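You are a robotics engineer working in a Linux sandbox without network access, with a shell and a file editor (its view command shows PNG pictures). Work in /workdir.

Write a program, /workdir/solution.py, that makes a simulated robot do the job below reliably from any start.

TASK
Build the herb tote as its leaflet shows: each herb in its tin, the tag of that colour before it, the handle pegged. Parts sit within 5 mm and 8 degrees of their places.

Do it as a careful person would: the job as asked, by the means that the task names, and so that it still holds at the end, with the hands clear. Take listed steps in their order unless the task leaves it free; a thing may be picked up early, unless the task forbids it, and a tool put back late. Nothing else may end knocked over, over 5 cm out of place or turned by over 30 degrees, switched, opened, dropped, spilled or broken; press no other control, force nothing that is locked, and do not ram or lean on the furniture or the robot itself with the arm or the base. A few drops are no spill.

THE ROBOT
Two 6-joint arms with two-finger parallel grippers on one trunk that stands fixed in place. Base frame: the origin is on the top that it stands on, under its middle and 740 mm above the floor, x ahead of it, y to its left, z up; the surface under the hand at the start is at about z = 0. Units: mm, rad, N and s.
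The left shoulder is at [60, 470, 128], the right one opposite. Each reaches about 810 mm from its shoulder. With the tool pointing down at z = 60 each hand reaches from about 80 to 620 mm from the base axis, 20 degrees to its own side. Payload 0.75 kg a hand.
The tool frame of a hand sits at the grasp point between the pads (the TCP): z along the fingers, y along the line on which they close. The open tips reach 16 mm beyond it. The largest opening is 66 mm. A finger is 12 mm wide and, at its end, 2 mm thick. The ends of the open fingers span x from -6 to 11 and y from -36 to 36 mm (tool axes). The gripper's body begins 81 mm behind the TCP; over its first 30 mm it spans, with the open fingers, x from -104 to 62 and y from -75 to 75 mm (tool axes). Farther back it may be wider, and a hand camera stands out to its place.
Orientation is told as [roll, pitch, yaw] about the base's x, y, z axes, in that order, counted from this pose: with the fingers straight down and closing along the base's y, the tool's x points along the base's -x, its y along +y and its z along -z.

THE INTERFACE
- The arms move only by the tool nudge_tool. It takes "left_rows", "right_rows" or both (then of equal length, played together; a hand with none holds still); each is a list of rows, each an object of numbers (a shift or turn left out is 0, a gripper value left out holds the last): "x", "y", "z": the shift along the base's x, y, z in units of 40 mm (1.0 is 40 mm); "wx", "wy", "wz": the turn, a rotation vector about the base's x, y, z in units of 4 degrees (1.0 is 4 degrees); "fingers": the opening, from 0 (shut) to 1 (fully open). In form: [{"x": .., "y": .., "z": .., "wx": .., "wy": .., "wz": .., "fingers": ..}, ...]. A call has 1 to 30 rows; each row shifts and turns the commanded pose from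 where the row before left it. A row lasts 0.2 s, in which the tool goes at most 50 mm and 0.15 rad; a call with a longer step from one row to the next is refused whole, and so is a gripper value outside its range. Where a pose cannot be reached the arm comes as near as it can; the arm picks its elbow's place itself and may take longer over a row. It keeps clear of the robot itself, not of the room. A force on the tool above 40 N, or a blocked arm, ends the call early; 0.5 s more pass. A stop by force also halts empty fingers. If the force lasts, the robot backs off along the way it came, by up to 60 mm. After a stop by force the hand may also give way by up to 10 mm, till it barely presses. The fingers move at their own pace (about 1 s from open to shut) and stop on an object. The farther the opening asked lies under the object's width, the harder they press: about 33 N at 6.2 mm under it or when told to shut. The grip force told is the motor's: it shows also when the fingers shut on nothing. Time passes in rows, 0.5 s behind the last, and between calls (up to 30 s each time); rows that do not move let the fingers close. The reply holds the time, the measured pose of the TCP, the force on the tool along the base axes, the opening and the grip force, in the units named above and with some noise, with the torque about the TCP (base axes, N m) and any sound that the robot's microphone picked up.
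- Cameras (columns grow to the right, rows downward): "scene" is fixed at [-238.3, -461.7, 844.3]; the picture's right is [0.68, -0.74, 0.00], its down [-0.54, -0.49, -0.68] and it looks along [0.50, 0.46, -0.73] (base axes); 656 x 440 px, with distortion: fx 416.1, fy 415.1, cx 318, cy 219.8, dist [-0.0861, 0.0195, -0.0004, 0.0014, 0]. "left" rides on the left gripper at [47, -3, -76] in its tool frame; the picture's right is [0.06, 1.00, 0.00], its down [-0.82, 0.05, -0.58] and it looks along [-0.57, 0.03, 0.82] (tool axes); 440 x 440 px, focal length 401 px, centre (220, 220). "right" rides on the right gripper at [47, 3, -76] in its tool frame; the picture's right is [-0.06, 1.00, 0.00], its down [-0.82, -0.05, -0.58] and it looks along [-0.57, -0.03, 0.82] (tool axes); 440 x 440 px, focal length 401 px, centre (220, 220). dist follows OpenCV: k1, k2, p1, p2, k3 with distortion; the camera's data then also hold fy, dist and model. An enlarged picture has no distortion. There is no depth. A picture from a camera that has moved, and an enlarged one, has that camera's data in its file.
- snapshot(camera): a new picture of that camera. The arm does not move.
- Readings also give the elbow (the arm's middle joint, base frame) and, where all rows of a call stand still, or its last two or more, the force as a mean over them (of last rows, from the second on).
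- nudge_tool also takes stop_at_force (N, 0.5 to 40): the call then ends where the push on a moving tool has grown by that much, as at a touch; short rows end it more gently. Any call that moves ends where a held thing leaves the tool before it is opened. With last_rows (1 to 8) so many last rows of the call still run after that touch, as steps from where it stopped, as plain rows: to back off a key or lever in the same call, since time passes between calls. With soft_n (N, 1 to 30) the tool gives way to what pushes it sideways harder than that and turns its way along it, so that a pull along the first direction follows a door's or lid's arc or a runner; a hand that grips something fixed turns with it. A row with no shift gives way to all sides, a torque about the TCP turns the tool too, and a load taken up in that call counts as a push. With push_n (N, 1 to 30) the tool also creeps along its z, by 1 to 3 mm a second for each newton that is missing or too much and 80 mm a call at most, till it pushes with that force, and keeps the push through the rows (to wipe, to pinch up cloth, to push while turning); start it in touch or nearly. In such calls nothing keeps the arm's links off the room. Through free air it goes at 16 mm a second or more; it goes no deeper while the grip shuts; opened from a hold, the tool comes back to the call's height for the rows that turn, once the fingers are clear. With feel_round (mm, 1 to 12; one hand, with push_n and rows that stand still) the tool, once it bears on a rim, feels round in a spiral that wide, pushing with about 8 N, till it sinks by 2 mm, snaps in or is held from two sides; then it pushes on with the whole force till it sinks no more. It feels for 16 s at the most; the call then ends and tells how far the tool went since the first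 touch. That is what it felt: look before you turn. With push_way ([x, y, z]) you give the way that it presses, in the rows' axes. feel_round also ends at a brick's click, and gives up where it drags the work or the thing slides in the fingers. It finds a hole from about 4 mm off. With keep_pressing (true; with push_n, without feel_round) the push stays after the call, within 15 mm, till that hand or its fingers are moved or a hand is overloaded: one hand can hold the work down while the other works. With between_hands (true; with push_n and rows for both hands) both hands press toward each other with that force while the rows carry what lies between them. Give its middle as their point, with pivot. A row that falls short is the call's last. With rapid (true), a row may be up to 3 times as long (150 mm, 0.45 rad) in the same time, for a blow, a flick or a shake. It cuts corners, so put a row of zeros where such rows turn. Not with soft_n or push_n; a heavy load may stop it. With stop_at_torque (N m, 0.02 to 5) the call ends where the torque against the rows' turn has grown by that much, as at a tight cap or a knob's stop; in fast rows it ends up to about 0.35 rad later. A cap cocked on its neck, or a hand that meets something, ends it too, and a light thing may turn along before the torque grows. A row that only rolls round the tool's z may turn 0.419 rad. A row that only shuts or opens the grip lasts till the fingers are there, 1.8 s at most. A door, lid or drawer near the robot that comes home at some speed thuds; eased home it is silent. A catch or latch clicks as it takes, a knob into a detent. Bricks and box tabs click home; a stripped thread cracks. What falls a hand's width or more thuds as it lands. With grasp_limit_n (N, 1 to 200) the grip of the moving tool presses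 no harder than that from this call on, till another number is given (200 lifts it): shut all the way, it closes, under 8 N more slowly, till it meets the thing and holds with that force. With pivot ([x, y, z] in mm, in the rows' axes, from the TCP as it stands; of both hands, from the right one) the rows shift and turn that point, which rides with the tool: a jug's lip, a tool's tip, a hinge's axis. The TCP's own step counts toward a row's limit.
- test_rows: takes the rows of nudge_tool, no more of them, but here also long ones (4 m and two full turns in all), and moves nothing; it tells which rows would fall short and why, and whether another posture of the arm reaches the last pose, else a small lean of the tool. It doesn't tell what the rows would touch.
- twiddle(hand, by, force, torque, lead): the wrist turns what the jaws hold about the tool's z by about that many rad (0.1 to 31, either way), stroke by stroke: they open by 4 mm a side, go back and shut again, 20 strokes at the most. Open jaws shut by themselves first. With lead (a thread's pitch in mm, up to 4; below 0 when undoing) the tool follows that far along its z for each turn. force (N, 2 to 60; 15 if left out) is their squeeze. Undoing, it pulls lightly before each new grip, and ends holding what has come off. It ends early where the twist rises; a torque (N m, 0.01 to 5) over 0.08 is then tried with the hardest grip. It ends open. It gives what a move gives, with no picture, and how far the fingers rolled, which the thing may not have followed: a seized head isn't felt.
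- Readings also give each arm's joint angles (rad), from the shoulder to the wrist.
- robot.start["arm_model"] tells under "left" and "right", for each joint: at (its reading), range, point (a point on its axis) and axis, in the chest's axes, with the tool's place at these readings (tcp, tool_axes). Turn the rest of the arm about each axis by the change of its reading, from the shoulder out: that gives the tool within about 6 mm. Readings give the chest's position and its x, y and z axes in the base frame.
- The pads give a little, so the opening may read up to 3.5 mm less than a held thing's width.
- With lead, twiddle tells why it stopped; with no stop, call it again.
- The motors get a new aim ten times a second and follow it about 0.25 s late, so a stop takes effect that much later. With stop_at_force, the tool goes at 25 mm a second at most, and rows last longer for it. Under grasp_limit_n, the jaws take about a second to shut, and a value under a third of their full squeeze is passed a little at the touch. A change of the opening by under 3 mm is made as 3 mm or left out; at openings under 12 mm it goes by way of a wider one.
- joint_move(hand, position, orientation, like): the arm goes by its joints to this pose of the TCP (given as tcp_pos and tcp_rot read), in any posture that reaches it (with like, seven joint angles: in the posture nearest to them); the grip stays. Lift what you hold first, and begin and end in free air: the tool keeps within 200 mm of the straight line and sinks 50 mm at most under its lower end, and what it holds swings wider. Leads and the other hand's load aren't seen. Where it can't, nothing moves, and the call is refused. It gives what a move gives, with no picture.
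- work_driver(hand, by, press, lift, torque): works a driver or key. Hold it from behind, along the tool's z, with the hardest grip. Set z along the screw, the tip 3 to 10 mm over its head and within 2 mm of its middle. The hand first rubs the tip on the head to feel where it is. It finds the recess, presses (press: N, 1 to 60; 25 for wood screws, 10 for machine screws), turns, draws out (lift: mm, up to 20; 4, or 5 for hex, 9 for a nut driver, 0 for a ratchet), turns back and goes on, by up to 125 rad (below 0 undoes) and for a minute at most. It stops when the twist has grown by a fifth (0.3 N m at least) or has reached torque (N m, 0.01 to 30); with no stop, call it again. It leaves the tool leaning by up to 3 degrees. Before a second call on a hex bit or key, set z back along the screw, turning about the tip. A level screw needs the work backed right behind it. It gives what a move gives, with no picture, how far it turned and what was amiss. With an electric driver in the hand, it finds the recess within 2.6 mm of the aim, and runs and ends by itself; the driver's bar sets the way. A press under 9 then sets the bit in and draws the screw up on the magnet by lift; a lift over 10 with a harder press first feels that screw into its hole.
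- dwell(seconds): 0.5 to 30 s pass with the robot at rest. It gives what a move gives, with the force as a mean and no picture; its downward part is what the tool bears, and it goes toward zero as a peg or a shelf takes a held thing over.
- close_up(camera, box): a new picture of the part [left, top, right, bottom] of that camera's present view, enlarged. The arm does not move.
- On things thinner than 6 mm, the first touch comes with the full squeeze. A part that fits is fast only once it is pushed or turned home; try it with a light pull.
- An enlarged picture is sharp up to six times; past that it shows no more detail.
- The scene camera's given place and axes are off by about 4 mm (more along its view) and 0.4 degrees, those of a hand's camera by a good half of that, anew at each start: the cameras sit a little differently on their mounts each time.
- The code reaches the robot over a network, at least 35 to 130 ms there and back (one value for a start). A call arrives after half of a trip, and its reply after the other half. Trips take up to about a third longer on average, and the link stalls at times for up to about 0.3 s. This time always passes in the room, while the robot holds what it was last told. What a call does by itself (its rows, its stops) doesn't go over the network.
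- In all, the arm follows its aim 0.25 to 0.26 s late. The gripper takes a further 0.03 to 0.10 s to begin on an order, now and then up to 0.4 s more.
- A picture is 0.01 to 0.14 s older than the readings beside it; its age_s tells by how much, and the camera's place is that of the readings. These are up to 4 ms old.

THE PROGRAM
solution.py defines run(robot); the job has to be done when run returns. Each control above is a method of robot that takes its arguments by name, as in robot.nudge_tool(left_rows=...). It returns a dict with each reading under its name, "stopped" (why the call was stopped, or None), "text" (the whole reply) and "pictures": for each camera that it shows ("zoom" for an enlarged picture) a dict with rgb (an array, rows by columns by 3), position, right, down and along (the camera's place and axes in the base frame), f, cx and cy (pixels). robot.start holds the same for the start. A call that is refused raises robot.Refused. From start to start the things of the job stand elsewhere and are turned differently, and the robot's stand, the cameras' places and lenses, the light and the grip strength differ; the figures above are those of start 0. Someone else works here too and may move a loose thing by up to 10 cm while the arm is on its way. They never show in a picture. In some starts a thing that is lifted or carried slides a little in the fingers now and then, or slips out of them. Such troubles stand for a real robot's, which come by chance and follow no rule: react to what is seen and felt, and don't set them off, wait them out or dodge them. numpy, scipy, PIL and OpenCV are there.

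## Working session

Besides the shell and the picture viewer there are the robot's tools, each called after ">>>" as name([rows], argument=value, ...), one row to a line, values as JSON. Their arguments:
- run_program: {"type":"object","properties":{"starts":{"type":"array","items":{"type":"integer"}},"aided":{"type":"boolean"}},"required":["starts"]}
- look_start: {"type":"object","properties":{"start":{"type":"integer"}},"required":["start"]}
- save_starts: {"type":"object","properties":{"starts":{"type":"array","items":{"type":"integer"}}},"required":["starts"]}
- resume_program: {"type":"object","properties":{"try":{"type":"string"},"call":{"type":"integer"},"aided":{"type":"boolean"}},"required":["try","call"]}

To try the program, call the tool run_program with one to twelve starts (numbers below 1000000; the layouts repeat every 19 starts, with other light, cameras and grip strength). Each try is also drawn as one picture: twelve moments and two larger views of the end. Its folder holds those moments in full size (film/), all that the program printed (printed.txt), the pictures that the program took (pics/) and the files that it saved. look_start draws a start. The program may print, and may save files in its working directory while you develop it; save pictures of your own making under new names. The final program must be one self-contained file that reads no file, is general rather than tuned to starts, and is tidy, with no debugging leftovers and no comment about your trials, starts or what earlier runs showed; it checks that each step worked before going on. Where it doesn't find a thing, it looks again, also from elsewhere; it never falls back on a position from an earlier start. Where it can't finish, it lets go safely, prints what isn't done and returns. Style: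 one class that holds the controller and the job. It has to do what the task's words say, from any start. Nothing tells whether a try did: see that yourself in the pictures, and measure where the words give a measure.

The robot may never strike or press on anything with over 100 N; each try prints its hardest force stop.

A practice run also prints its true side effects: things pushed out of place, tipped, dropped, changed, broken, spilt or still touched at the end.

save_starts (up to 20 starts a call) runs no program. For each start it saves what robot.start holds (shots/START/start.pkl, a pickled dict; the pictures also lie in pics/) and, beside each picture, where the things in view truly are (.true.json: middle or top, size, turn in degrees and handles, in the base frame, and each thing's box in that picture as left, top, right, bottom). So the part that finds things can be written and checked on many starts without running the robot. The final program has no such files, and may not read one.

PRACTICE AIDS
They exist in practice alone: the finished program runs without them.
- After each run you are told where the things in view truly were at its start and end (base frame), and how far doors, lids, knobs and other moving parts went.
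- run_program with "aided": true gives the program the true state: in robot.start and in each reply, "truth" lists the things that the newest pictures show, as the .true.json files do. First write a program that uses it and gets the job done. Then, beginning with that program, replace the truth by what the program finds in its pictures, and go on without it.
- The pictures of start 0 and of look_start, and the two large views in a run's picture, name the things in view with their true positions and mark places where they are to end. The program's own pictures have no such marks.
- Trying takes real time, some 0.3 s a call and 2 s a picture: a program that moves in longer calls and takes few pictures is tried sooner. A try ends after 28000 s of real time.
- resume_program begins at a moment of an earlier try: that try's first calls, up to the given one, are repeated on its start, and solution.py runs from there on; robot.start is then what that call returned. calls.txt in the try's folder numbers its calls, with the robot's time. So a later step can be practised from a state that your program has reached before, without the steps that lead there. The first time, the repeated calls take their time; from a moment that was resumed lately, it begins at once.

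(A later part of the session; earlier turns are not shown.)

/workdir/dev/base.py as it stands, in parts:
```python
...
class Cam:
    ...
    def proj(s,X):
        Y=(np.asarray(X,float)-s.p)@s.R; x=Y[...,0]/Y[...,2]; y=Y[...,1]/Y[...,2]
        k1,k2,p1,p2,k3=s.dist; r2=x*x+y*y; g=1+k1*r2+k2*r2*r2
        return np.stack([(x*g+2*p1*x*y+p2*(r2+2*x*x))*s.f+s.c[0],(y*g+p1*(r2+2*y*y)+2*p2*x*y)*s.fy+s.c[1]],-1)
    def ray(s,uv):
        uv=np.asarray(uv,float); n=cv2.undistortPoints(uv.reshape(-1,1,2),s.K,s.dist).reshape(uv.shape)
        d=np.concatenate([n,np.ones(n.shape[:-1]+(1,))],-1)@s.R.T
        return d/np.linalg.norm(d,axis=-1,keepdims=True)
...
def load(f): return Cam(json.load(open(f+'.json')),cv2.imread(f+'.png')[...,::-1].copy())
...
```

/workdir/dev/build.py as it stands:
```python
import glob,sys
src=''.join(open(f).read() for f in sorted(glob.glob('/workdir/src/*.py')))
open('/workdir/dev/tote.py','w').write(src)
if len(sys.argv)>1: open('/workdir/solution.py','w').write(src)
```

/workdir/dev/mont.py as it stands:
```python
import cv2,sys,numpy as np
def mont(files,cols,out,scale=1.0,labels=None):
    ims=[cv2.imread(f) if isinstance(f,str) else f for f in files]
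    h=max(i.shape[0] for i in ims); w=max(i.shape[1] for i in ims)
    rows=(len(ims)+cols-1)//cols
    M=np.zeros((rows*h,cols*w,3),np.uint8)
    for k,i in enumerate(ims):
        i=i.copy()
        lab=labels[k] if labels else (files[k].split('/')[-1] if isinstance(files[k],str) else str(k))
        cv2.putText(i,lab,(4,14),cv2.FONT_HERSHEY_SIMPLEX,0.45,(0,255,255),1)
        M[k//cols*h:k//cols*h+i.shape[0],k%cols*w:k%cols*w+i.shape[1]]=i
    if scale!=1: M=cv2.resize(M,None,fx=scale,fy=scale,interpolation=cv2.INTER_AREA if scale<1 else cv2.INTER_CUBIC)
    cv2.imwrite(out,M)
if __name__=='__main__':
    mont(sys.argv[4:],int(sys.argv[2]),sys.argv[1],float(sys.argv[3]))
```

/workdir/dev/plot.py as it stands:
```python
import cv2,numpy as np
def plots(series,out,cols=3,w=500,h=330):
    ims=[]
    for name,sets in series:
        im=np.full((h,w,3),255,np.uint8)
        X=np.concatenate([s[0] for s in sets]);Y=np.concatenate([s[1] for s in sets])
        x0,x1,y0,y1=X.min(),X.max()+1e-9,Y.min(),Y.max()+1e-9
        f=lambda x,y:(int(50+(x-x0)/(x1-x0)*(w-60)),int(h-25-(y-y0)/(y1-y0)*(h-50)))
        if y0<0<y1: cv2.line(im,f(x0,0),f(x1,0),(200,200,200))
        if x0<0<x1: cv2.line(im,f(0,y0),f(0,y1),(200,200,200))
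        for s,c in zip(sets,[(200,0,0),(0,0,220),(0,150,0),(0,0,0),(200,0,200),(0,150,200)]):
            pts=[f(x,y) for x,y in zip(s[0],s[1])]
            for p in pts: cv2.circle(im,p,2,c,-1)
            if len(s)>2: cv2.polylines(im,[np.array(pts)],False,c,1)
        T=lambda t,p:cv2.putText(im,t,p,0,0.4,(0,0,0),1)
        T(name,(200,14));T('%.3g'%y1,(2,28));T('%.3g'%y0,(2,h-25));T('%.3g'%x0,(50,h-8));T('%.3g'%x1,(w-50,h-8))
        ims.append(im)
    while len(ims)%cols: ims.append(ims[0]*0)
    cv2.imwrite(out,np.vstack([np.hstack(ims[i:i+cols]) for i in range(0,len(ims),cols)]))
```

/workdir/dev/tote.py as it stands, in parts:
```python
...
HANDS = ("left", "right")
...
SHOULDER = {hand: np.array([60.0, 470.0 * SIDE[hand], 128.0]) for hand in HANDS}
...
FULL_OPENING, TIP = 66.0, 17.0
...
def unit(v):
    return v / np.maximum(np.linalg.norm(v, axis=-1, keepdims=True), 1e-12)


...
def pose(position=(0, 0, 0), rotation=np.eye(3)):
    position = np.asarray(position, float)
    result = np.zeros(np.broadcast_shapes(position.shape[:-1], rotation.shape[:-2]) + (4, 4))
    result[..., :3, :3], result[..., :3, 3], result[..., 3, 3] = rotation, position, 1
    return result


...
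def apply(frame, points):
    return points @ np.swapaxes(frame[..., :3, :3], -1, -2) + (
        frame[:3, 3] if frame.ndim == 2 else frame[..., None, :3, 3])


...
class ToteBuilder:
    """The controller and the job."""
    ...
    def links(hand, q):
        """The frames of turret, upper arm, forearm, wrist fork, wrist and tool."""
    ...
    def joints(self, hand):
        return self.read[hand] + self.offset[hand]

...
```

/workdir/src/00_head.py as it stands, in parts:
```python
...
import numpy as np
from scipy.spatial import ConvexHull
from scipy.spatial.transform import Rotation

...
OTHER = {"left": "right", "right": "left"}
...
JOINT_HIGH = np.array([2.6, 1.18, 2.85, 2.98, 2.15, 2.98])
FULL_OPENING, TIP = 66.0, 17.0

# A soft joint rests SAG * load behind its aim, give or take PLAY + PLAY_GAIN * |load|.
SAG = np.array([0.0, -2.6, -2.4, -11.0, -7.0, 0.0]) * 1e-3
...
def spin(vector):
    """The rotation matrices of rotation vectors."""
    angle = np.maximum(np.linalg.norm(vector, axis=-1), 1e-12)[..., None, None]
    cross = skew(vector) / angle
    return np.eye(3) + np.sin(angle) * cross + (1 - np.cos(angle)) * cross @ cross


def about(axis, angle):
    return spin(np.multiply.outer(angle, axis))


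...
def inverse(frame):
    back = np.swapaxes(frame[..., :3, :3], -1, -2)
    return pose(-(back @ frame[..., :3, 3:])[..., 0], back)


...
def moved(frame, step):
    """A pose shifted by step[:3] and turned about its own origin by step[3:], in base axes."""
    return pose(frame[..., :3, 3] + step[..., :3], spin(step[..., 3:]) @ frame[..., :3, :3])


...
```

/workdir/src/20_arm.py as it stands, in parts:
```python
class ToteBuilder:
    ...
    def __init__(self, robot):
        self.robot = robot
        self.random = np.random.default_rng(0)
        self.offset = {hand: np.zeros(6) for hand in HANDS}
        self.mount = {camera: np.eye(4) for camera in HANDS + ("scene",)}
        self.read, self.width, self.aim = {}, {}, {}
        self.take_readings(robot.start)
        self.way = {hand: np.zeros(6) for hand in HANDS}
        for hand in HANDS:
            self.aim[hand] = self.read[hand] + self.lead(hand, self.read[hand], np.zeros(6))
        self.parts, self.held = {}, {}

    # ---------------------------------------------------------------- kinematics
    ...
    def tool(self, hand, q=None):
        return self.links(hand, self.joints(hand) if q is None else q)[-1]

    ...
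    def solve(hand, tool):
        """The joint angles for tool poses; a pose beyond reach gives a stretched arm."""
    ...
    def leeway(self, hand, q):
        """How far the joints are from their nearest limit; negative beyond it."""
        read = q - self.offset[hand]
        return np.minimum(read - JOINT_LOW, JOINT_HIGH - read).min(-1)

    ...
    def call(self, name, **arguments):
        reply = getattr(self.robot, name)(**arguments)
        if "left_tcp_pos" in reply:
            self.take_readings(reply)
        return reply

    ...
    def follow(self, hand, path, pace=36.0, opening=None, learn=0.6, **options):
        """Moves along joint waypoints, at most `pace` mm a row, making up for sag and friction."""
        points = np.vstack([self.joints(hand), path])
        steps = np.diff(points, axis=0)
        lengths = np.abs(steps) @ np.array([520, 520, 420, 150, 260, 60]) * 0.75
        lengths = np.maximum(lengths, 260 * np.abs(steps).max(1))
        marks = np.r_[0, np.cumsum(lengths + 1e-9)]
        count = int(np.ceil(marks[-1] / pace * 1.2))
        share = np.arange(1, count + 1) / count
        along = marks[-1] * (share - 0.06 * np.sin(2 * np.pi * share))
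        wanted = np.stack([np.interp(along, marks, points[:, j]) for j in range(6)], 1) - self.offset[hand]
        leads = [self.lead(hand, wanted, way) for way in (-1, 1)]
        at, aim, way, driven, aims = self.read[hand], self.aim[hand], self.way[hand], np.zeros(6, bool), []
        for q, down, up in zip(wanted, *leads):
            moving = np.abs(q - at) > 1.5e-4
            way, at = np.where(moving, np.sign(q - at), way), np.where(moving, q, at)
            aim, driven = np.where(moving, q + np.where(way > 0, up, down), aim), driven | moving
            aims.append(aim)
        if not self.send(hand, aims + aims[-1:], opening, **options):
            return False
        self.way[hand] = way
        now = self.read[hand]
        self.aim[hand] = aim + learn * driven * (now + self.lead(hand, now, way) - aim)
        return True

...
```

View /workdir/view/a.png

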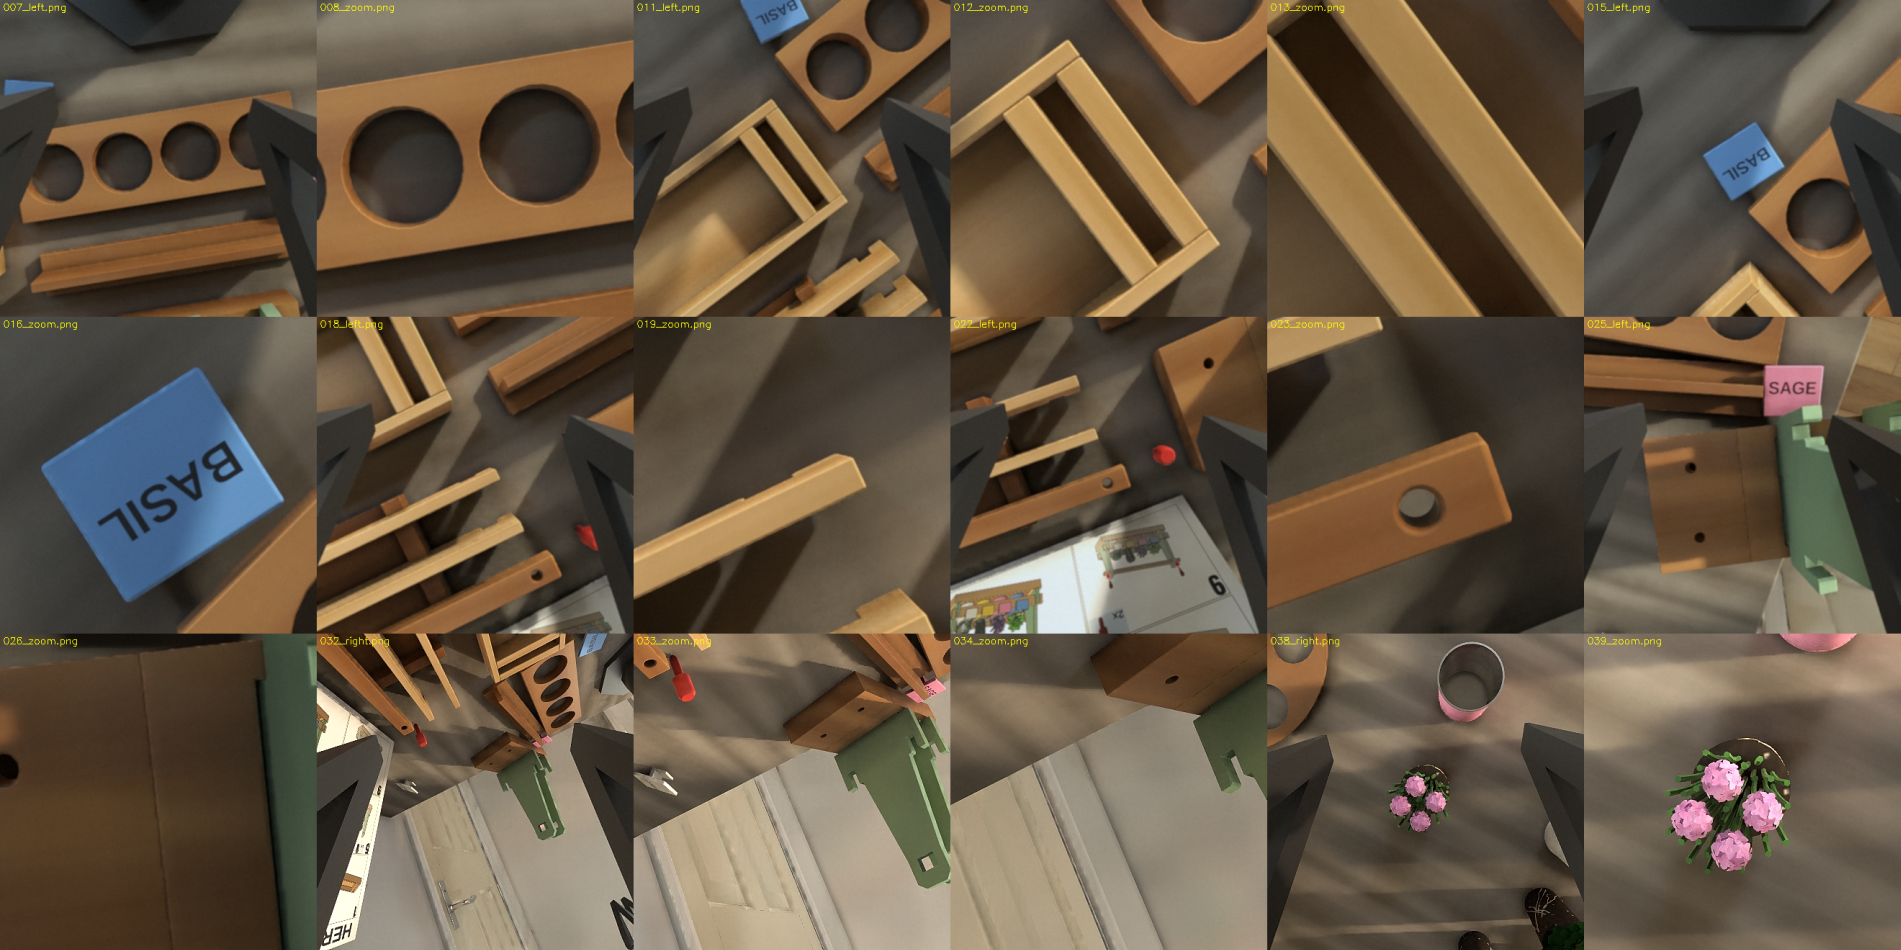

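```bash
cd /workdir; cat > src/10_solids.py <<'E'
# -------------------------------------------------------------------- solids

def box(x, y, z):
    return np.array(list(itertools.product(x, y, z)), float)


def ring(radius, z, sides=12):
    angle = np.arange(sides) * 2 * np.pi / sides
    return np.stack([radius * np.cos(angle), radius * np.sin(angle), np.full(sides, float(z))], 1)


def drum(radius, low, high, top=None):
    return np.vstack([ring(radius, low), ring(radius if top is None else top, high)])


def convex(points):
    """A convex solid: its corners, its planes (padded to one count) and the ends of its edges."""
    hull = ConvexHull(points)
    _, first, face = np.unique(hull.equations.round(2) + 0.0, axis=0, return_index=True, return_inverse=True)
    ridges = [np.delete(hull.simplices[a], k) for a, beside in enumerate(hull.neighbors)
              for k, b in enumerate(beside) if a < b and face[a] != face[b]]
    return Record(corners=points[hull.vertices], planes=np.resize(hull.equations[first], (max(14, len(first)), 4)),
                  ridges=points[np.array(ridges)])


def dots_on(solids, spacing):
    """Points along the edges of solids."""
    dots = [np.linspace(a, b, int(np.linalg.norm(b - a) / spacing) + 2)
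            for solid in solids for a, b in solid.ridges]
    return np.unique(np.vstack(dots).round(2), axis=0)


def balls_in(corners, cell):
    """Balls (x, y, z, radius) that fill a box."""
    low, size = corners.min(0), np.ptp(corners, axis=0)
    count = np.ceil(size / cell).astype(int)
    centres = low + (box(*map(range, count)) + 0.5) * size / count
    return np.c_[centres, np.full(len(centres), 0.43 * np.linalg.norm(size / count))]


def gather(placed):
    """Arrays for quick tests, from (owner, pose, solid) entries."""
    planes, low, high = [], [], []
    for _, frame, solid in placed:
        normals, corners = solid.planes[:, :3] @ frame[:3, :3].T, apply(frame, solid.corners)
        planes.append(np.c_[normals, solid.planes[:, 3] - normals @ frame[:3, 3]])
        low.append(corners.min(0))
        high.append(corners.max(0))
    return Record(owners=[entry[0] for entry in placed], planes=np.array(planes, np.float32).reshape(-1, 14, 4),
                  low=np.reshape(low, (-1, 3)), high=np.reshape(high, (-1, 3)))


def gaps(world, points, radii, enough=25.0):
    """For each set of balls, its least distance from the solids of a world, up to `enough`."""
    result = np.full(points.shape[:-1], enough, np.float32)
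    flat, least = np.ascontiguousarray(points.reshape(-1, 3).T, np.float32), result.reshape(-1)
    radii = np.broadcast_to(radii, result.shape).reshape(-1).astype(np.float32)
    low, high = flat - (radii + enough), flat + (radii + enough)
    for k in np.flatnonzero(((world.low < high.max(1)) & (world.high > low.min(1))).all(1)):
        near = np.flatnonzero(low[2] < world.high[k, 2])
        for axis in (1, 0):
            near = near[(low[axis, near] < world.high[k, axis]) & (high[axis, near] > world.low[k, axis])]
        if len(near):
            sides = np.maximum(world.planes[k, :, :3] @ flat[:, near] + world.planes[k, :, 3:], -99)
            outside = np.maximum(world.low[k, :, None] - flat[:, near], flat[:, near] - world.high[k, :, None])
            bounds = np.linalg.norm(np.maximum(outside, 0), axis=0)
            distance = np.maximum(sides.max(0), np.where(bounds > 0, bounds, -99))
            least[near] = np.minimum(least[near], distance - radii[near])
    return result.min(-1)


def hidden(world, eye, points, slack=0.0):
    """Which points a solid hides from the eye."""
    result = np.zeros(len(points), bool)
    rays = (eye - points).astype(np.float32)
    middle, radius = (world.low + world.high) / 2, np.linalg.norm(world.high - world.low, axis=1) / 2 + slack
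    along = np.clip((middle - eye) @ unit(-rays).T, 0, np.linalg.norm(rays, axis=1))
    miss = ((middle - eye) ** 2).sum(1)[:, None] - 2 * along * ((middle - eye) @ unit(-rays).T) + along ** 2
    for k, close in enumerate(miss < radius[:, None] ** 2):
        near = np.flatnonzero(close & ~result)
        if len(near):
            normals = world.planes[k, :, :3]
            depth, rate = normals @ points[near].T + world.planes[k, :, 3:] - slack, normals @ rays[near].T
            cross = -depth / np.where(np.abs(rate) < 1e-6, 1e-6, rate)
            enter = np.where(rate <= -1e-6, cross, 0).max(0)
            leave = np.where(rate > -1e-6, cross, 1).min(0)
            result[near] = np.maximum(enter, 0) < np.minimum(leave, 1)
    return result


# -------------------------------------------------------------------- the robot's shape

def finger_piece(*sections):
    """A stretch of the finger on the +y side of the shut gripper, from (z, x range, y range) cuts."""
    return convex(np.vstack([box(x, y, (z,)) for z, x, y in sections]))


FINGER_CUTS = ((TIP, (-1, 8), (0, 1.8)), (0, (-9, 13), (1.5, 9.5)), (-30, (-22, 20), (4, 24.5)),
               (-45, (-27, 28), (5.5, 28)), (-68, (-21, 21), (7.5, 28)))
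FINGER = [finger_piece(a, b) for a, b in zip(FINGER_CUTS, FINGER_CUTS[1:])]
FINGER_DOTS = dots_on(FINGER, 7.0)
# Boxes of the arm: index of the link frame, corners, size of the balls that stand for the box.
ARM_BOXES = ((1, box((-22, 22), (-50, 50), (-25, 75)), 60), (1, box((-17, 17), (-22, 22), (75, 270)), 50),
             (1, box((-22, 85), (-50, 50), (265, 328)), 60), (2, box((-24, 24), (-52, 52), (-25, 80)), 55),
             (2, box((-20, 20), (-24, 24), (80, 215)), 48), (3, box((-26, 26), (-36, 36), (-90, 22)), 40),
             (4, box((-30, 30), (-33, 33), (0, 75)), 40), (5, box((-40, 16), (-22, 22), (-132, -96)), 30),
             (5, box((-22, 22), (-75, 75), (-96, -68)), 22), (5, box((22, 63), (-12, 12), (-98, -72)), 21),
             (5, box((-112, -62), (-22, 22), (-135, -90)), 26), (5, box((-62, -40), (-16, 16), (-132, -112)), 32))
ARM_SOLIDS = [(link, convex(corners)) for link, corners, _ in ARM_BOXES]
ARM_BALLS = [(link, balls_in(corners, cell)) for link, corners, cell in ARM_BOXES]
HAND_BALLS = np.vstack([balls for link, balls in ARM_BALLS if link == 5])
FOOT = [convex(drum(106, 0, 22)), convex(drum(68, 22, 82)), convex(drum(60, 82, 150)),
        convex(box((-205, -60), (-48, 48), (0, 72)))]
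TRUNK = [convex(drum(47, 0, 50)), convex(drum(40, 50, 115)),
         convex(np.vstack([ring(27, 90), ring(30, 800) + [-270, 0, 0]]))]
TABLE = convex(box((-400, 900), (-1200, 1200), (-200, 0)))
WALL = convex(box((725, 900), (-1200, 1200), (0, 1200)))

E
cat > src/25_world.py <<'E'
    # ---------------------------------------------------------------- the world as solids

    def arm_solids(self, hand, q=None, opening=None):
        frames = self.links(hand, self.joints(hand) if q is None else q)
        half = (self.width[hand] if opening is None else opening) / 2
        placed = [(hand, frames[link], solid) for link, solid in ARM_SOLIDS]
        for side in (1, -1):
            finger = frames[5] @ pose(side * half * Y, np.diag([1, side, 1]))
            placed += [(hand, finger, solid) for solid in FINGER]
        return placed

    @staticmethod
    def fixed_solids():
        return ([("trunk", np.eye(4), solid) for solid in TRUNK]
                + [("foot", pose(SHOULDER[hand] * [1, 1, 0]), solid) for hand in HANDS for solid in FOOT])

E
python3 dev/build.py; cat > /tmp/a.py <<'E'
import sys,pickle,glob; sys.path.insert(0,'/workdir/dev')
from tote import *
import base
from mont import mont
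ims=[]
for n in (0,5,2,13):
    st=pickle.load(open(f'shots/{n}/start.pkl','rb'))
    s=ToteBuilder(Record(start=st)); c=base.Cam(st['pictures']['scene'])
    k=1.5;im=cv2.resize((255*(c.rgb[...,::-1]/255)**.6).astype(np.uint8),None,fx=k,fy=k,interpolation=cv2.INTER_CUBIC)
    for o,T,so in s.fixed_solids()+s.arm_solids('left')+s.arm_solids('right'):
        P=apply(T,so.corners)
        if ((P-c.p)@c.R[:,2]).min()<100: continue
        cv2.polylines(im,[cv2.convexHull((c.proj(P)*k).astype(np.int32))],True,(0,255,0),1)
    ims.append(im)
mont(ims,2,'view/a.png')
E
python3 /tmp/a.py
```

```text
(no output)
```

View /workdir/view/a.png

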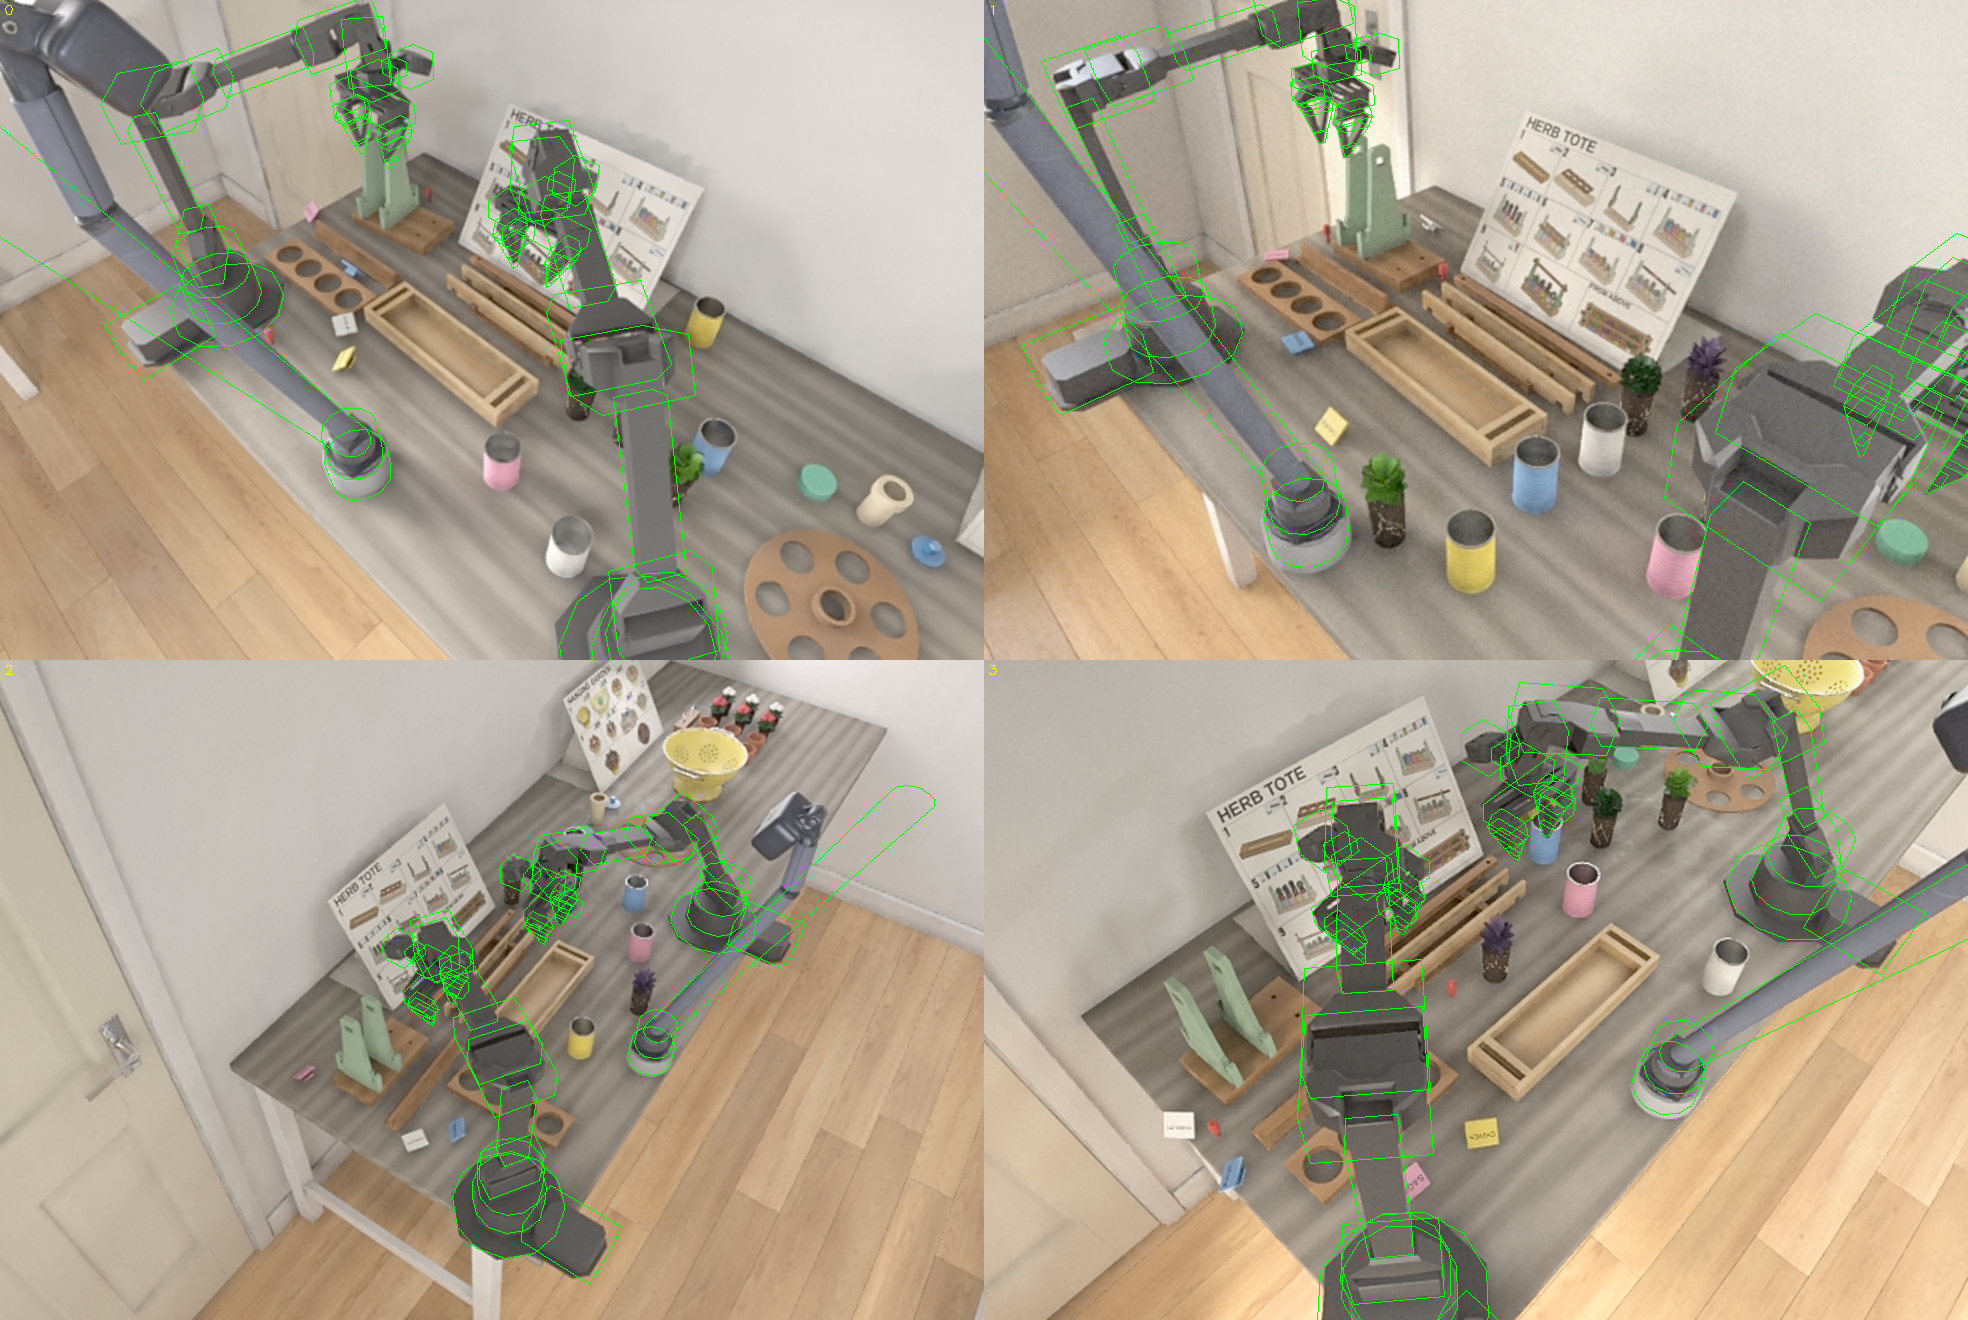

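```bash
cd /workdir; cat > /tmp/a.py <<'E'
import sys,pickle,glob,json; sys.path.insert(0,'/workdir/dev')
import base, numpy as np
C={n:base.Cam(pickle.load(open(f'shots/{n}/start.pkl','rb'))['pictures']['scene']) for n in (0,2)}
for a,b in (((95,215),(793,230)),((105,50),(785,165)),((25,40),(818,160))):
    A=np.zeros((3,3));B=np.zeros(3)
    for c,u in zip(C.values(),(a,b)):
        d=c.ray(np.array(u)/1.5); M=np.eye(3)-np.outer(d,d); A+=M;B+=M@c.p
    print(np.linalg.solve(A,B))
for n in ('011_left','012_zoom','013_zoom'): print(json.load(open(f'runs/006_start24/pics/{n}.json')))
print(json.load(open('runs/003_start5/pics/000_scene.json')));print(json.load(open('runs/003_start5/pics/002_zoom.json')))
E
python3 /tmp/a.py; sed -n 1,40p old/an4.py
```

```text
[-1.60064576e+02  3.27124646e-01  5.73858452e+02]
[-111.31661407   -5.5221893   681.99131564]
[-154.95212763  -12.87613311  705.53832354]
{'position': [286.0, 259.0, 261.5], 'right': [0.6054, 0.7958, 0.0141], 'down': [0.7954, -0.6057, 0.0249], 'along': [0.0283, -0.0039, -0.9996], 'f': 401.1, 'cx': 220.0, 'cy': 220.0, 'age_s': 0.036}
{'position': [286.0, 259.0, 261.5], 'right': [0.6054, 0.7958, 0.014], 'down': [0.7954, -0.6056, 0.0254], 'along': [0.0287, -0.0042, -0.9996], 'f': 802.3, 'cx': 220.0, 'cy': 220.0, 'age_s': 0.025}
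{'position': [286.0, 259.0, 261.5], 'right': [0.6054, 0.7958, 0.014], 'down': [0.7954, -0.6056, 0.0258], 'along': [0.029, -0.0045, -0.9995], 'f': 1604.5, 'cx': 220.0, 'cy': 220.0, 'age_s': 0.028}
{'position': [-283.6, -571.5, 742.9], 'right': [0.7338, -0.6793, 0.0], 'down': [-0.3967, -0.4285, -0.8118], 'along': [0.5515, 0.5957, -0.5839], 'f': 527.0, 'cx': 318.0, 'cy': 219.8, 'fy': 525.8, 'dist': [-0.0861, 0.0195, -0.0004, 0.0014, 0], 'model': 'radial', 'age_s': 0.025}
{'position': [-283.6, -571.5, 742.9], 'right': [0.7338, -0.6793, 0.0], 'down': [-0.3967, -0.4285, -0.8118], 'along': [0.5515, 0.5957, -0.5839], 'f': 2092.5, 'cx': 59.5, 'cy': 602.2, 'age_s': 0.024}
import sys; sys.path.insert(0,'dev')
from base import *
from plot import plots
from scipy.optimize import least_squares
np.set_printoptions(suppress=True,linewidth=200,precision=2)
run=sys.argv[1]
D,x0=pickle.load(open(f'dev/leaf2_{run}.pkl','rb'))
c0=np.array([590,110,130.])
def grav(h,q):
    p,R,P,A=frames(h,q); e=P[2];w=P[3]
    ms=[(0.8,P[1]+(e-P[1])*.7,1),(.32,e+(w-e)*.33,2),(.41,e+(w-e)*.8,3),(.9,w+R[:,2]*85-R[:,0]*12,5)]
    return np.array([sum(m*9.81*np.cross(c-P[j],[0,0,-1])@A[j]/1000 for m,c,k in ms if k>=j) for j in range(6)])
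prev={}
for d in D:
    h=d['h'];d['g']=grav(h,d['q']); d['e']=ik(h,*d['cmd'])-d['q']
def model(d,x,mode):
    h=d['h'];y=x[7:].reshape(2,-1)[int(h=='right')]
    dq=y[:6].copy()
    if 'g' in mode: dq+=y[12:18]*d['g']
    if 'b' in mode: dq+=y[18:24]*np.tanh(d['g']/[1,.3,.3,.05,.05,.02])
    p,R=fk(h,d['q']+dq*np.pi/180)
    if 't' in mode: p=p+R@y[6:9];R=R@rv(y[9:12]*np.pi/180)
    G=rv(x[:3]*np.pi/180)
    cam=d['pt']+d['Rt']@[47,0,-76]; cam=G@(cam-c0)*(1+x[6]/100)+c0+x[3:6]; Rt=G@d['Rt']; pt=cam-Rt@[47,0,-76]
    return np.r_[pt-p,np.degrees(lg(Rt@R.T))],pt,Rt
S=[d for d in D if d['i']<45]
for mode in ['','t','g','tg','tgb']:
    f=lambda x:np.concatenate([model(d,x,mode)[0]*[1,1,1,4,4,4] for d in S]+[x[7:]*.05])
    s=least_squares(f,np.zeros(7+48),loss='soft_l1')
    E=np.array([model(d,s.x,mode)[0] for d in S])
    print(mode,'rms',E.std(0),'glob',s.x[:7]); print(s.x[7:].reshape(2,-1))
for d in S[::3]:
    e,pt,Rt=model(d,s.x,mode); print(d['h'],pt-d['pm'],np.degrees(lg(d['Rm'].T@Rt)),np.degrees(ik(d['h'],pt,Rt)-d['q']),d['g'])
out=[]
for h in SH:
    T=[d for d in D if d['i']>=45 and d['h']==h]; n=np.arange(len(T))
    Qt=np.array([ik(h,*model(d,s.x,mode)[1:]) for d in T]);Q=np.array([d['q'] for d in T]);C=Q+[d['e'] for d in T]
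    out+=[(f'{h} j{j}',[(n,(A[:,j]-A[:,j].mean()*(A is Qt)-Q[:,j].mean()*(A is not Qt))*1e3,1) for A in (Q,C,Qt)]) for j in range(6)]
plots(out,f'view/a{run}.png',w=600,h=280)
```

```bash
cd /workdir; python3 - <<'E'
p='src/10_solids.py'; s=open(p).read()
s=s.replace("""         convex(np.vstack([ring(27, 90), ring(30, 800) + [-270, 0, 0]]))]""","""         convex(np.vstack([ring(27, 90), ring(28, 580) - 160 * X])), convex(box((-190, -60), (-60, 60), (580, 760)))]""")
open(p,'w').write(s)
p='src/00_head.py'; s=open(p).read()
s=s.replace("from scipy.spatial import ConvexHull\n","from scipy.sparse.csgraph import dijkstra\nfrom scipy.spatial import ConvexHull\n")
s=s.replace("FULL_OPENING, TIP = 66.0, 17.0\n","FULL_OPENING, TIP = 66.0, 17.0\nSWING = np.array([400, 400, 320, 110, 200, 50])  # about how many mm a radian of each joint moves the hand\n")
open(p,'w').write(s)
p='src/20_arm.py'; s=open(p).read()
s=s.replace("np.abs(steps) @ np.array([520, 520, 420, 150, 260, 60]) * 0.75","np.abs(steps) @ SWING")
s=s.replace("""        self.mount = {camera: np.eye(4) for camera in HANDS + ("scene",)}
""","")
s=s.replace("""        self.parts, self.held = {}, {}
""","""        self.parts, self.held, self.keep_out = {}, {}, []
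        self.given_mount = {"scene": np.eye(4)}
        for hand in HANDS:
            self.given_mount[hand] = inverse(self.tool(hand)) @ self.given_pose(robot.start["pictures"][hand])
        self.mount = dict(self.given_mount)
        self.lens = {camera: robot.start["pictures"][camera] for camera in self.mount}
""")
open(p,'w').write(s)
E
cat >> src/25_world.py <<'E'
    def part_solids(self, without=()):
        return [(name, self.where(name), solid) for name, part in self.parts.items()
                if name not in without for solid in part.shape.solids]

    def where(self, name):
        for hand, hold in self.held.items():
            if hold.name == name:
                return self.tool(hand) @ hold.grip
        return self.parts[name].pose

    def obstacles(self, hand, without=(), other_arm=True):
        """All that this arm has to keep clear of, apart from what it holds."""
        without = list(without) + ([self.held[hand].name] if hand in self.held else [])
        room = [("room", np.eye(4), solid) for solid in [TABLE, WALL] + self.keep_out]
        return gather(self.part_solids(without) + self.fixed_solids() + room
                      + (self.arm_solids(OTHER[hand]) if other_arm else []))

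    @staticmethod
    def hand_balls(opening, load=None):
        """The gripper, and the dots of what it carries, as balls in the tool's frame."""
        fingers = FINGER_DOTS + opening / 2 * Y
        dots = np.vstack([fingers, fingers * [1, -1, 1]] + ([] if load is None else [load]))
        return np.vstack([np.c_[dots, np.zeros(len(dots))], HAND_BALLS + [0, 0, 0, 2]])

    def load(self, hand):
        hold = self.held.get(hand)
        return apply(hold.grip, self.parts[hold.name].shape.dots) if hold else None

    def clearance(self, hand, q, world, balls, enough=25.0):
        """The least gap of the arm, at each set of joint angles, to the world and to itself."""
        frames = self.links(hand, np.atleast_2d(q))
        near = apply(frames[5], balls[:, :3])
        arm = [(apply(frames[link], part[:, :3]), part[:, 3] + 4) for link, part in ARM_BALLS[2:] if link < 5]
        points = np.concatenate([near] + [at for at, _ in arm], 1)
        gap = gaps(world, points, np.concatenate([balls[:, 3]] + [radius for _, radius in arm]), enough)
        for link, length, radius in ((1, 300, 42), (2, 235, 30)):
            local = apply(inverse(frames[link]), near)
            local[..., 2] -= np.clip(local[..., 2], 0, length)
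            gap = np.minimum(gap, (np.linalg.norm(local, axis=-1) - balls[:, 3]).min(1) - radius + 15)
        return np.where(self.leeway(hand, np.atleast_2d(q)) > -0.03, gap, -99)

    def route(self, hand, goal, start=None, world=None, balls=None, margin=18.0):
        """Joint waypoints to a goal through free air, or None."""
        start = self.joints(hand) if start is None else start
        world = self.obstacles(hand) if world is None else world
        balls = self.hand_balls(self.width[hand], self.load(hand)) if balls is None else balls
        reach = SWING + 0.6 * max(0.0, np.linalg.norm(balls[:, :3], axis=1).max() - 150)
        ends = np.array([start, goal])
        at_ends = self.clearance(hand, ends, world, balls)

        def free(a, b):
            q = np.linspace(a, b, int(np.abs(b - a) @ reach / 16) + 3)[1:-1]
            needed = np.minimum(margin, (at_ends - 1 + 0.1 * np.abs(q[:, None] - ends) @ reach).min(1))
            return all((self.clearance(hand, q[k::4], world, balls) > needed[k::4]).all()
                       for k in (2, 0, 1, 3) if len(q) > k)

        if free(start, goal):
            return [goal]
        nodes = ends
        for spread in (0.5, 1.0, 1.6):
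            fresh = start + self.random.choice([0, 0, 0.25, 0.5, 0.75, 1, 1], (60, 1)) * (goal - start)
            fresh += spread * (self.random.normal(size=(60, 6)) * [0.15, 0.25, 0.25, 0.4, 0.35, 0.5] - [0, 0.4, 0, 0, 0, 0])
            tools = self.tool(hand, ends)
            backs = [pose(rise * Z) @ tools @ pose(-back * Z) for rise, back in ((70, 0), (0, 70), (150, 0), (100, 80))]
            fresh = np.vstack([fresh, self.solve(hand, np.vstack([pose(20 * spread * Z) @ t for t in backs]))])
            fresh = fresh[self.leeway(hand, fresh) > 0.02]
            nodes = np.vstack([nodes, fresh[self.clearance(hand, fresh, world, balls) > margin]])
            cost = np.linalg.norm((nodes[:, None] - nodes) * reach, axis=-1) + 30
            cost[0, 1], passed = np.inf, set()
            for _ in range(45):
                before = dijkstra(np.minimum(cost, cost.T * np.isinf(cost)) if False else cost, indices=0,
                                  return_predecessors=True)[1]
                chain = [1]
                while chain[0] > 0:
                    chain.insert(0, before[chain[0]])
                if chain[0] < 0:
                    break
                for a, b in zip(chain, chain[1:]):
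                    if (a, b) not in passed and not free(nodes[a], nodes[b]):
                        cost[a, b] = cost[b, a] = np.inf
                        break
                    passed.add((a, b))
                else:
                    return list(nodes[chain[1:]])
        return None

    def travel(self, hand, goal, opening=None):
        """Goes to a set of joint angles through free air. Tells whether it got there."""
        path = self.route(hand, goal)
        return path is not None and self.follow(hand, path, opening=opening)

E
sed -i 's/dijkstra(np.minimum(cost, cost.T \* np.isinf(cost)) if False else cost, indices=0,/dijkstra(cost, indices=0,/' src/25_world.py
cat > src/30_camera.py <<'E'
    # ---------------------------------------------------------------- cameras

    @staticmethod
    def given_pose(picture):
        axes = np.array([picture["right"], picture["down"], picture["along"]], float).T
        return pose(picture["position"], Rotation.from_matrix(axes).as_matrix())

    def place_view(self, view):
        """Works out where the camera truly was."""
        if view.camera in HANDS:
            view.tool = self.tool(view.camera, view.read[view.camera] + self.offset[view.camera])
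            view.pose = view.tool @ self.mount[view.camera]
        else:
            view.pose = view.given @ self.mount["scene"]

    def look(self, camera, window=None):
        """A picture without distortion: all that the camera sees, or an enlarged window of it."""
        height, width = self.lens[camera]["rgb"].shape[:2]
        window = [0, 0, width, height] if window is None else [int(round(edge)) for edge in window]
        picture = self.call("close_up", camera=camera, box=window)["pictures"]["zoom"]
        given = self.given_pose(picture)
        if camera in HANDS:
            self.read[camera] = self.solve(camera, given @ inverse(self.given_mount[camera]))
        view = Record(camera=camera, rgb=np.ascontiguousarray(picture["rgb"], np.uint8), focal=picture["f"],
                      centre=np.array([picture["cx"], picture["cy"]]) - 0.5, given=given,
                      read=dict(self.read), width=dict(self.width))
        self.place_view(view)
        return view

    @staticmethod
    def project(view, points):
        local = (points - view.pose[:3, 3]) @ view.pose[:3, :3]
        return local[..., :2] / np.maximum(local[..., 2:], 1.0) * view.focal + view.centre

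    @staticmethod
    def rays(view, pixels):
        return np.c_[(pixels - view.centre) / view.focal, np.ones(len(pixels))] @ view.pose[:3, :3].T

    def aiming(self, hand, eyes, targets, rolls):
        """Joint angles that put the hand's camera at the eyes, facing the targets."""
        along = unit(np.asarray(targets, float) - eyes)
        outward = unit((eyes - SHOULDER[hand]) * [1, 1, 0])
        right = unit(np.cross(-outward - Z, along))
        axes = np.stack([right, np.cross(along, right), along], -1) @ about(Z, rolls)
        return self.solve(hand, pose(eyes, axes) @ inverse(self.mount[hand]))

E
python3 dev/build.py; cat > /tmp/a.py <<'E'
import sys,pickle,glob,time; sys.path.insert(0,'/workdir/dev')
from tote import *
np.set_printoptions(precision=2,suppress=True,linewidth=200)
st=pickle.load(open('shots/5/start.pkl','rb')); s=ToteBuilder(Record(start=st)); rng=np.random.default_rng(0)
h='left'; s.read['right']=np.array([-.3,-.5,1.6,0,1.7,0])
s.keep_out=[convex(box((380,900),(-1200,1200),(0,262))),convex(box((180,900),(-1200,1200),(0,170)))]
W=s.obstacles(h); B=s.hand_balls(66); print(len(B))
N=6000
eyes=np.c_[rng.uniform(100,560,N),rng.uniform(-150,500,N),rng.uniform(280,640,N)].round(-1); rolls=np.radians(rng.integers(-18,18,N)*10)
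c=np.array([590,80,130.]); Q=s.aiming(h,eyes,c,rolls)
n=np.array([-.866,0,.5]); d=np.linalg.norm(eyes-c,axis=1)
ok=(s.leeway(h,Q)>.1)&(d>330)&(d<560)&(unit(eyes-c)@n>.68); eyes,rolls,Q=eyes[ok],rolls[ok],Q[ok]
t=time.time(); ok=s.clearance(h,Q,W,B,60)>14; print(len(Q),ok.sum(),time.time()-t)
ok&=s.clearance(h,Q,gather([(0,np.eye(4),k) for k in s.keep_out]),B,60)>45
eyes,rolls,Q=eyes[ok],rolls[ok],Q[ok]; print(len(Q))
G=np.array([c+u*Y+v*np.array([.5,0,.866]) for u in (-150,-50,50,150) for v in (-110,0,110)])
def f(q,x):
    T=s.tool(h,q+x[:6])@s.mount[h]@moved(np.eye(4),x[6:12]); P=(G-c)@spin(x[15:18]).T+c+x[12:15]
    L=(P-T[:3,3])@T[:3,:3]; return (L[:,:2]/L[:,2:]*401).ravel()
eps=np.r_[[1e-4]*6,[.1]*3,[1e-4]*3,[.1]*3,[1e-4]*3]
def J(fn): f0=fn(np.zeros(18)); return np.array([(fn(e)-f0)/e.sum() for e in np.diag(eps)]).T
H=[]
for q in Q:
    j=J(lambda x:f(q,x))/.25; H.append(j.T@j)
H=np.array(H)
H0=np.diag(1/np.r_[[.03]*6,[4]*3,[.004]*3,100,100,100,1,1,1]**2); H0[0,0]=1e8
work=[]
while len(work)<30:
    p=np.array([rng.uniform(200,450),rng.uniform(-100,500),rng.uniform(20,220)]); dd=p-SHOULDER[h]
    q=s.solve(h,pose(p,about(Z,np.arctan2(dd[1],dd[0])+rng.normal()*.4)@about(Y,-rng.uniform(0,1))@np.diag([-1.,1,-1])@about(Z,rng.uniform(-2.5,2.5))))
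    if s.leeway(h,q)>0: work.append(q)
def g(x):
    T=s.tool(h,np.array(work)+x[:6]); C=T@s.mount[h]@moved(np.eye(4),x[6:12]); return np.r_[T[:,:3,3].ravel(),apply(C,np.array([[0,0,200.]])).ravel()]
A=J(g); A=A.T@A/60
sel=list(rng.choice(len(Q),10))
for it in range(4):
    for k in range(10):
        Hs=H0+H[sel].sum(0)-H[sel[k]]; sc=np.einsum('nij,ji->n',np.linalg.inv(Hs+H),A); sc[[x for i,x in enumerate(sel) if i!=k]]=9e9; sel[k]=sc.argmin()
    print(np.sqrt(sc.min()))
sel=sorted(sel,key=lambda k:Q[k,5])
for k in sel: print(eyes[k],np.degrees(rolls[k]).round(),Q[k])
E
python3 /tmp/a.py
```

```text
307
1293 1079 0.09694576263427734
803
0.14706090647790082
0.14636637052789012
0.1460366993549682
0.14603669935496832
[440. 140. 420.] 90.0 [-0.51  0.51  0.58 -0.54  1.63 -1.39]
[450. 160. 420.] 90.0 [-0.45  0.5   0.62 -0.64  1.62 -1.33]
[180. 260. 320.] 60.0 [-0.69 -0.79  2.49 -1.14  0.38 -0.59]
[240. 450. 340.] 130.0 [ 0.43 -0.39  2.09 -1.08  1.82  0.26]
[200. 440. 300.] 140.0 [ 0.45 -0.58  2.29 -1.01  1.72  0.52]
[110. 250. 340.] -50.0 [-1.86 -0.31  2.45  1.7   1.75  0.87]
[340. 330. 400.] -30.0 [-0.66 -0.56  2.23  1.35  0.29  1.23]
[500. 170. 440.] -60.0 [-0.79  0.45  0.71  0.58  1.38  1.96]
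[260. -50. 400.] -40.0 [-1.43  0.81  0.52  1.55  1.7   2.02]
[110. 100. 300.] 40.0 [-1.65 -0.25  2.23  1.59  0.95  2.58]
```

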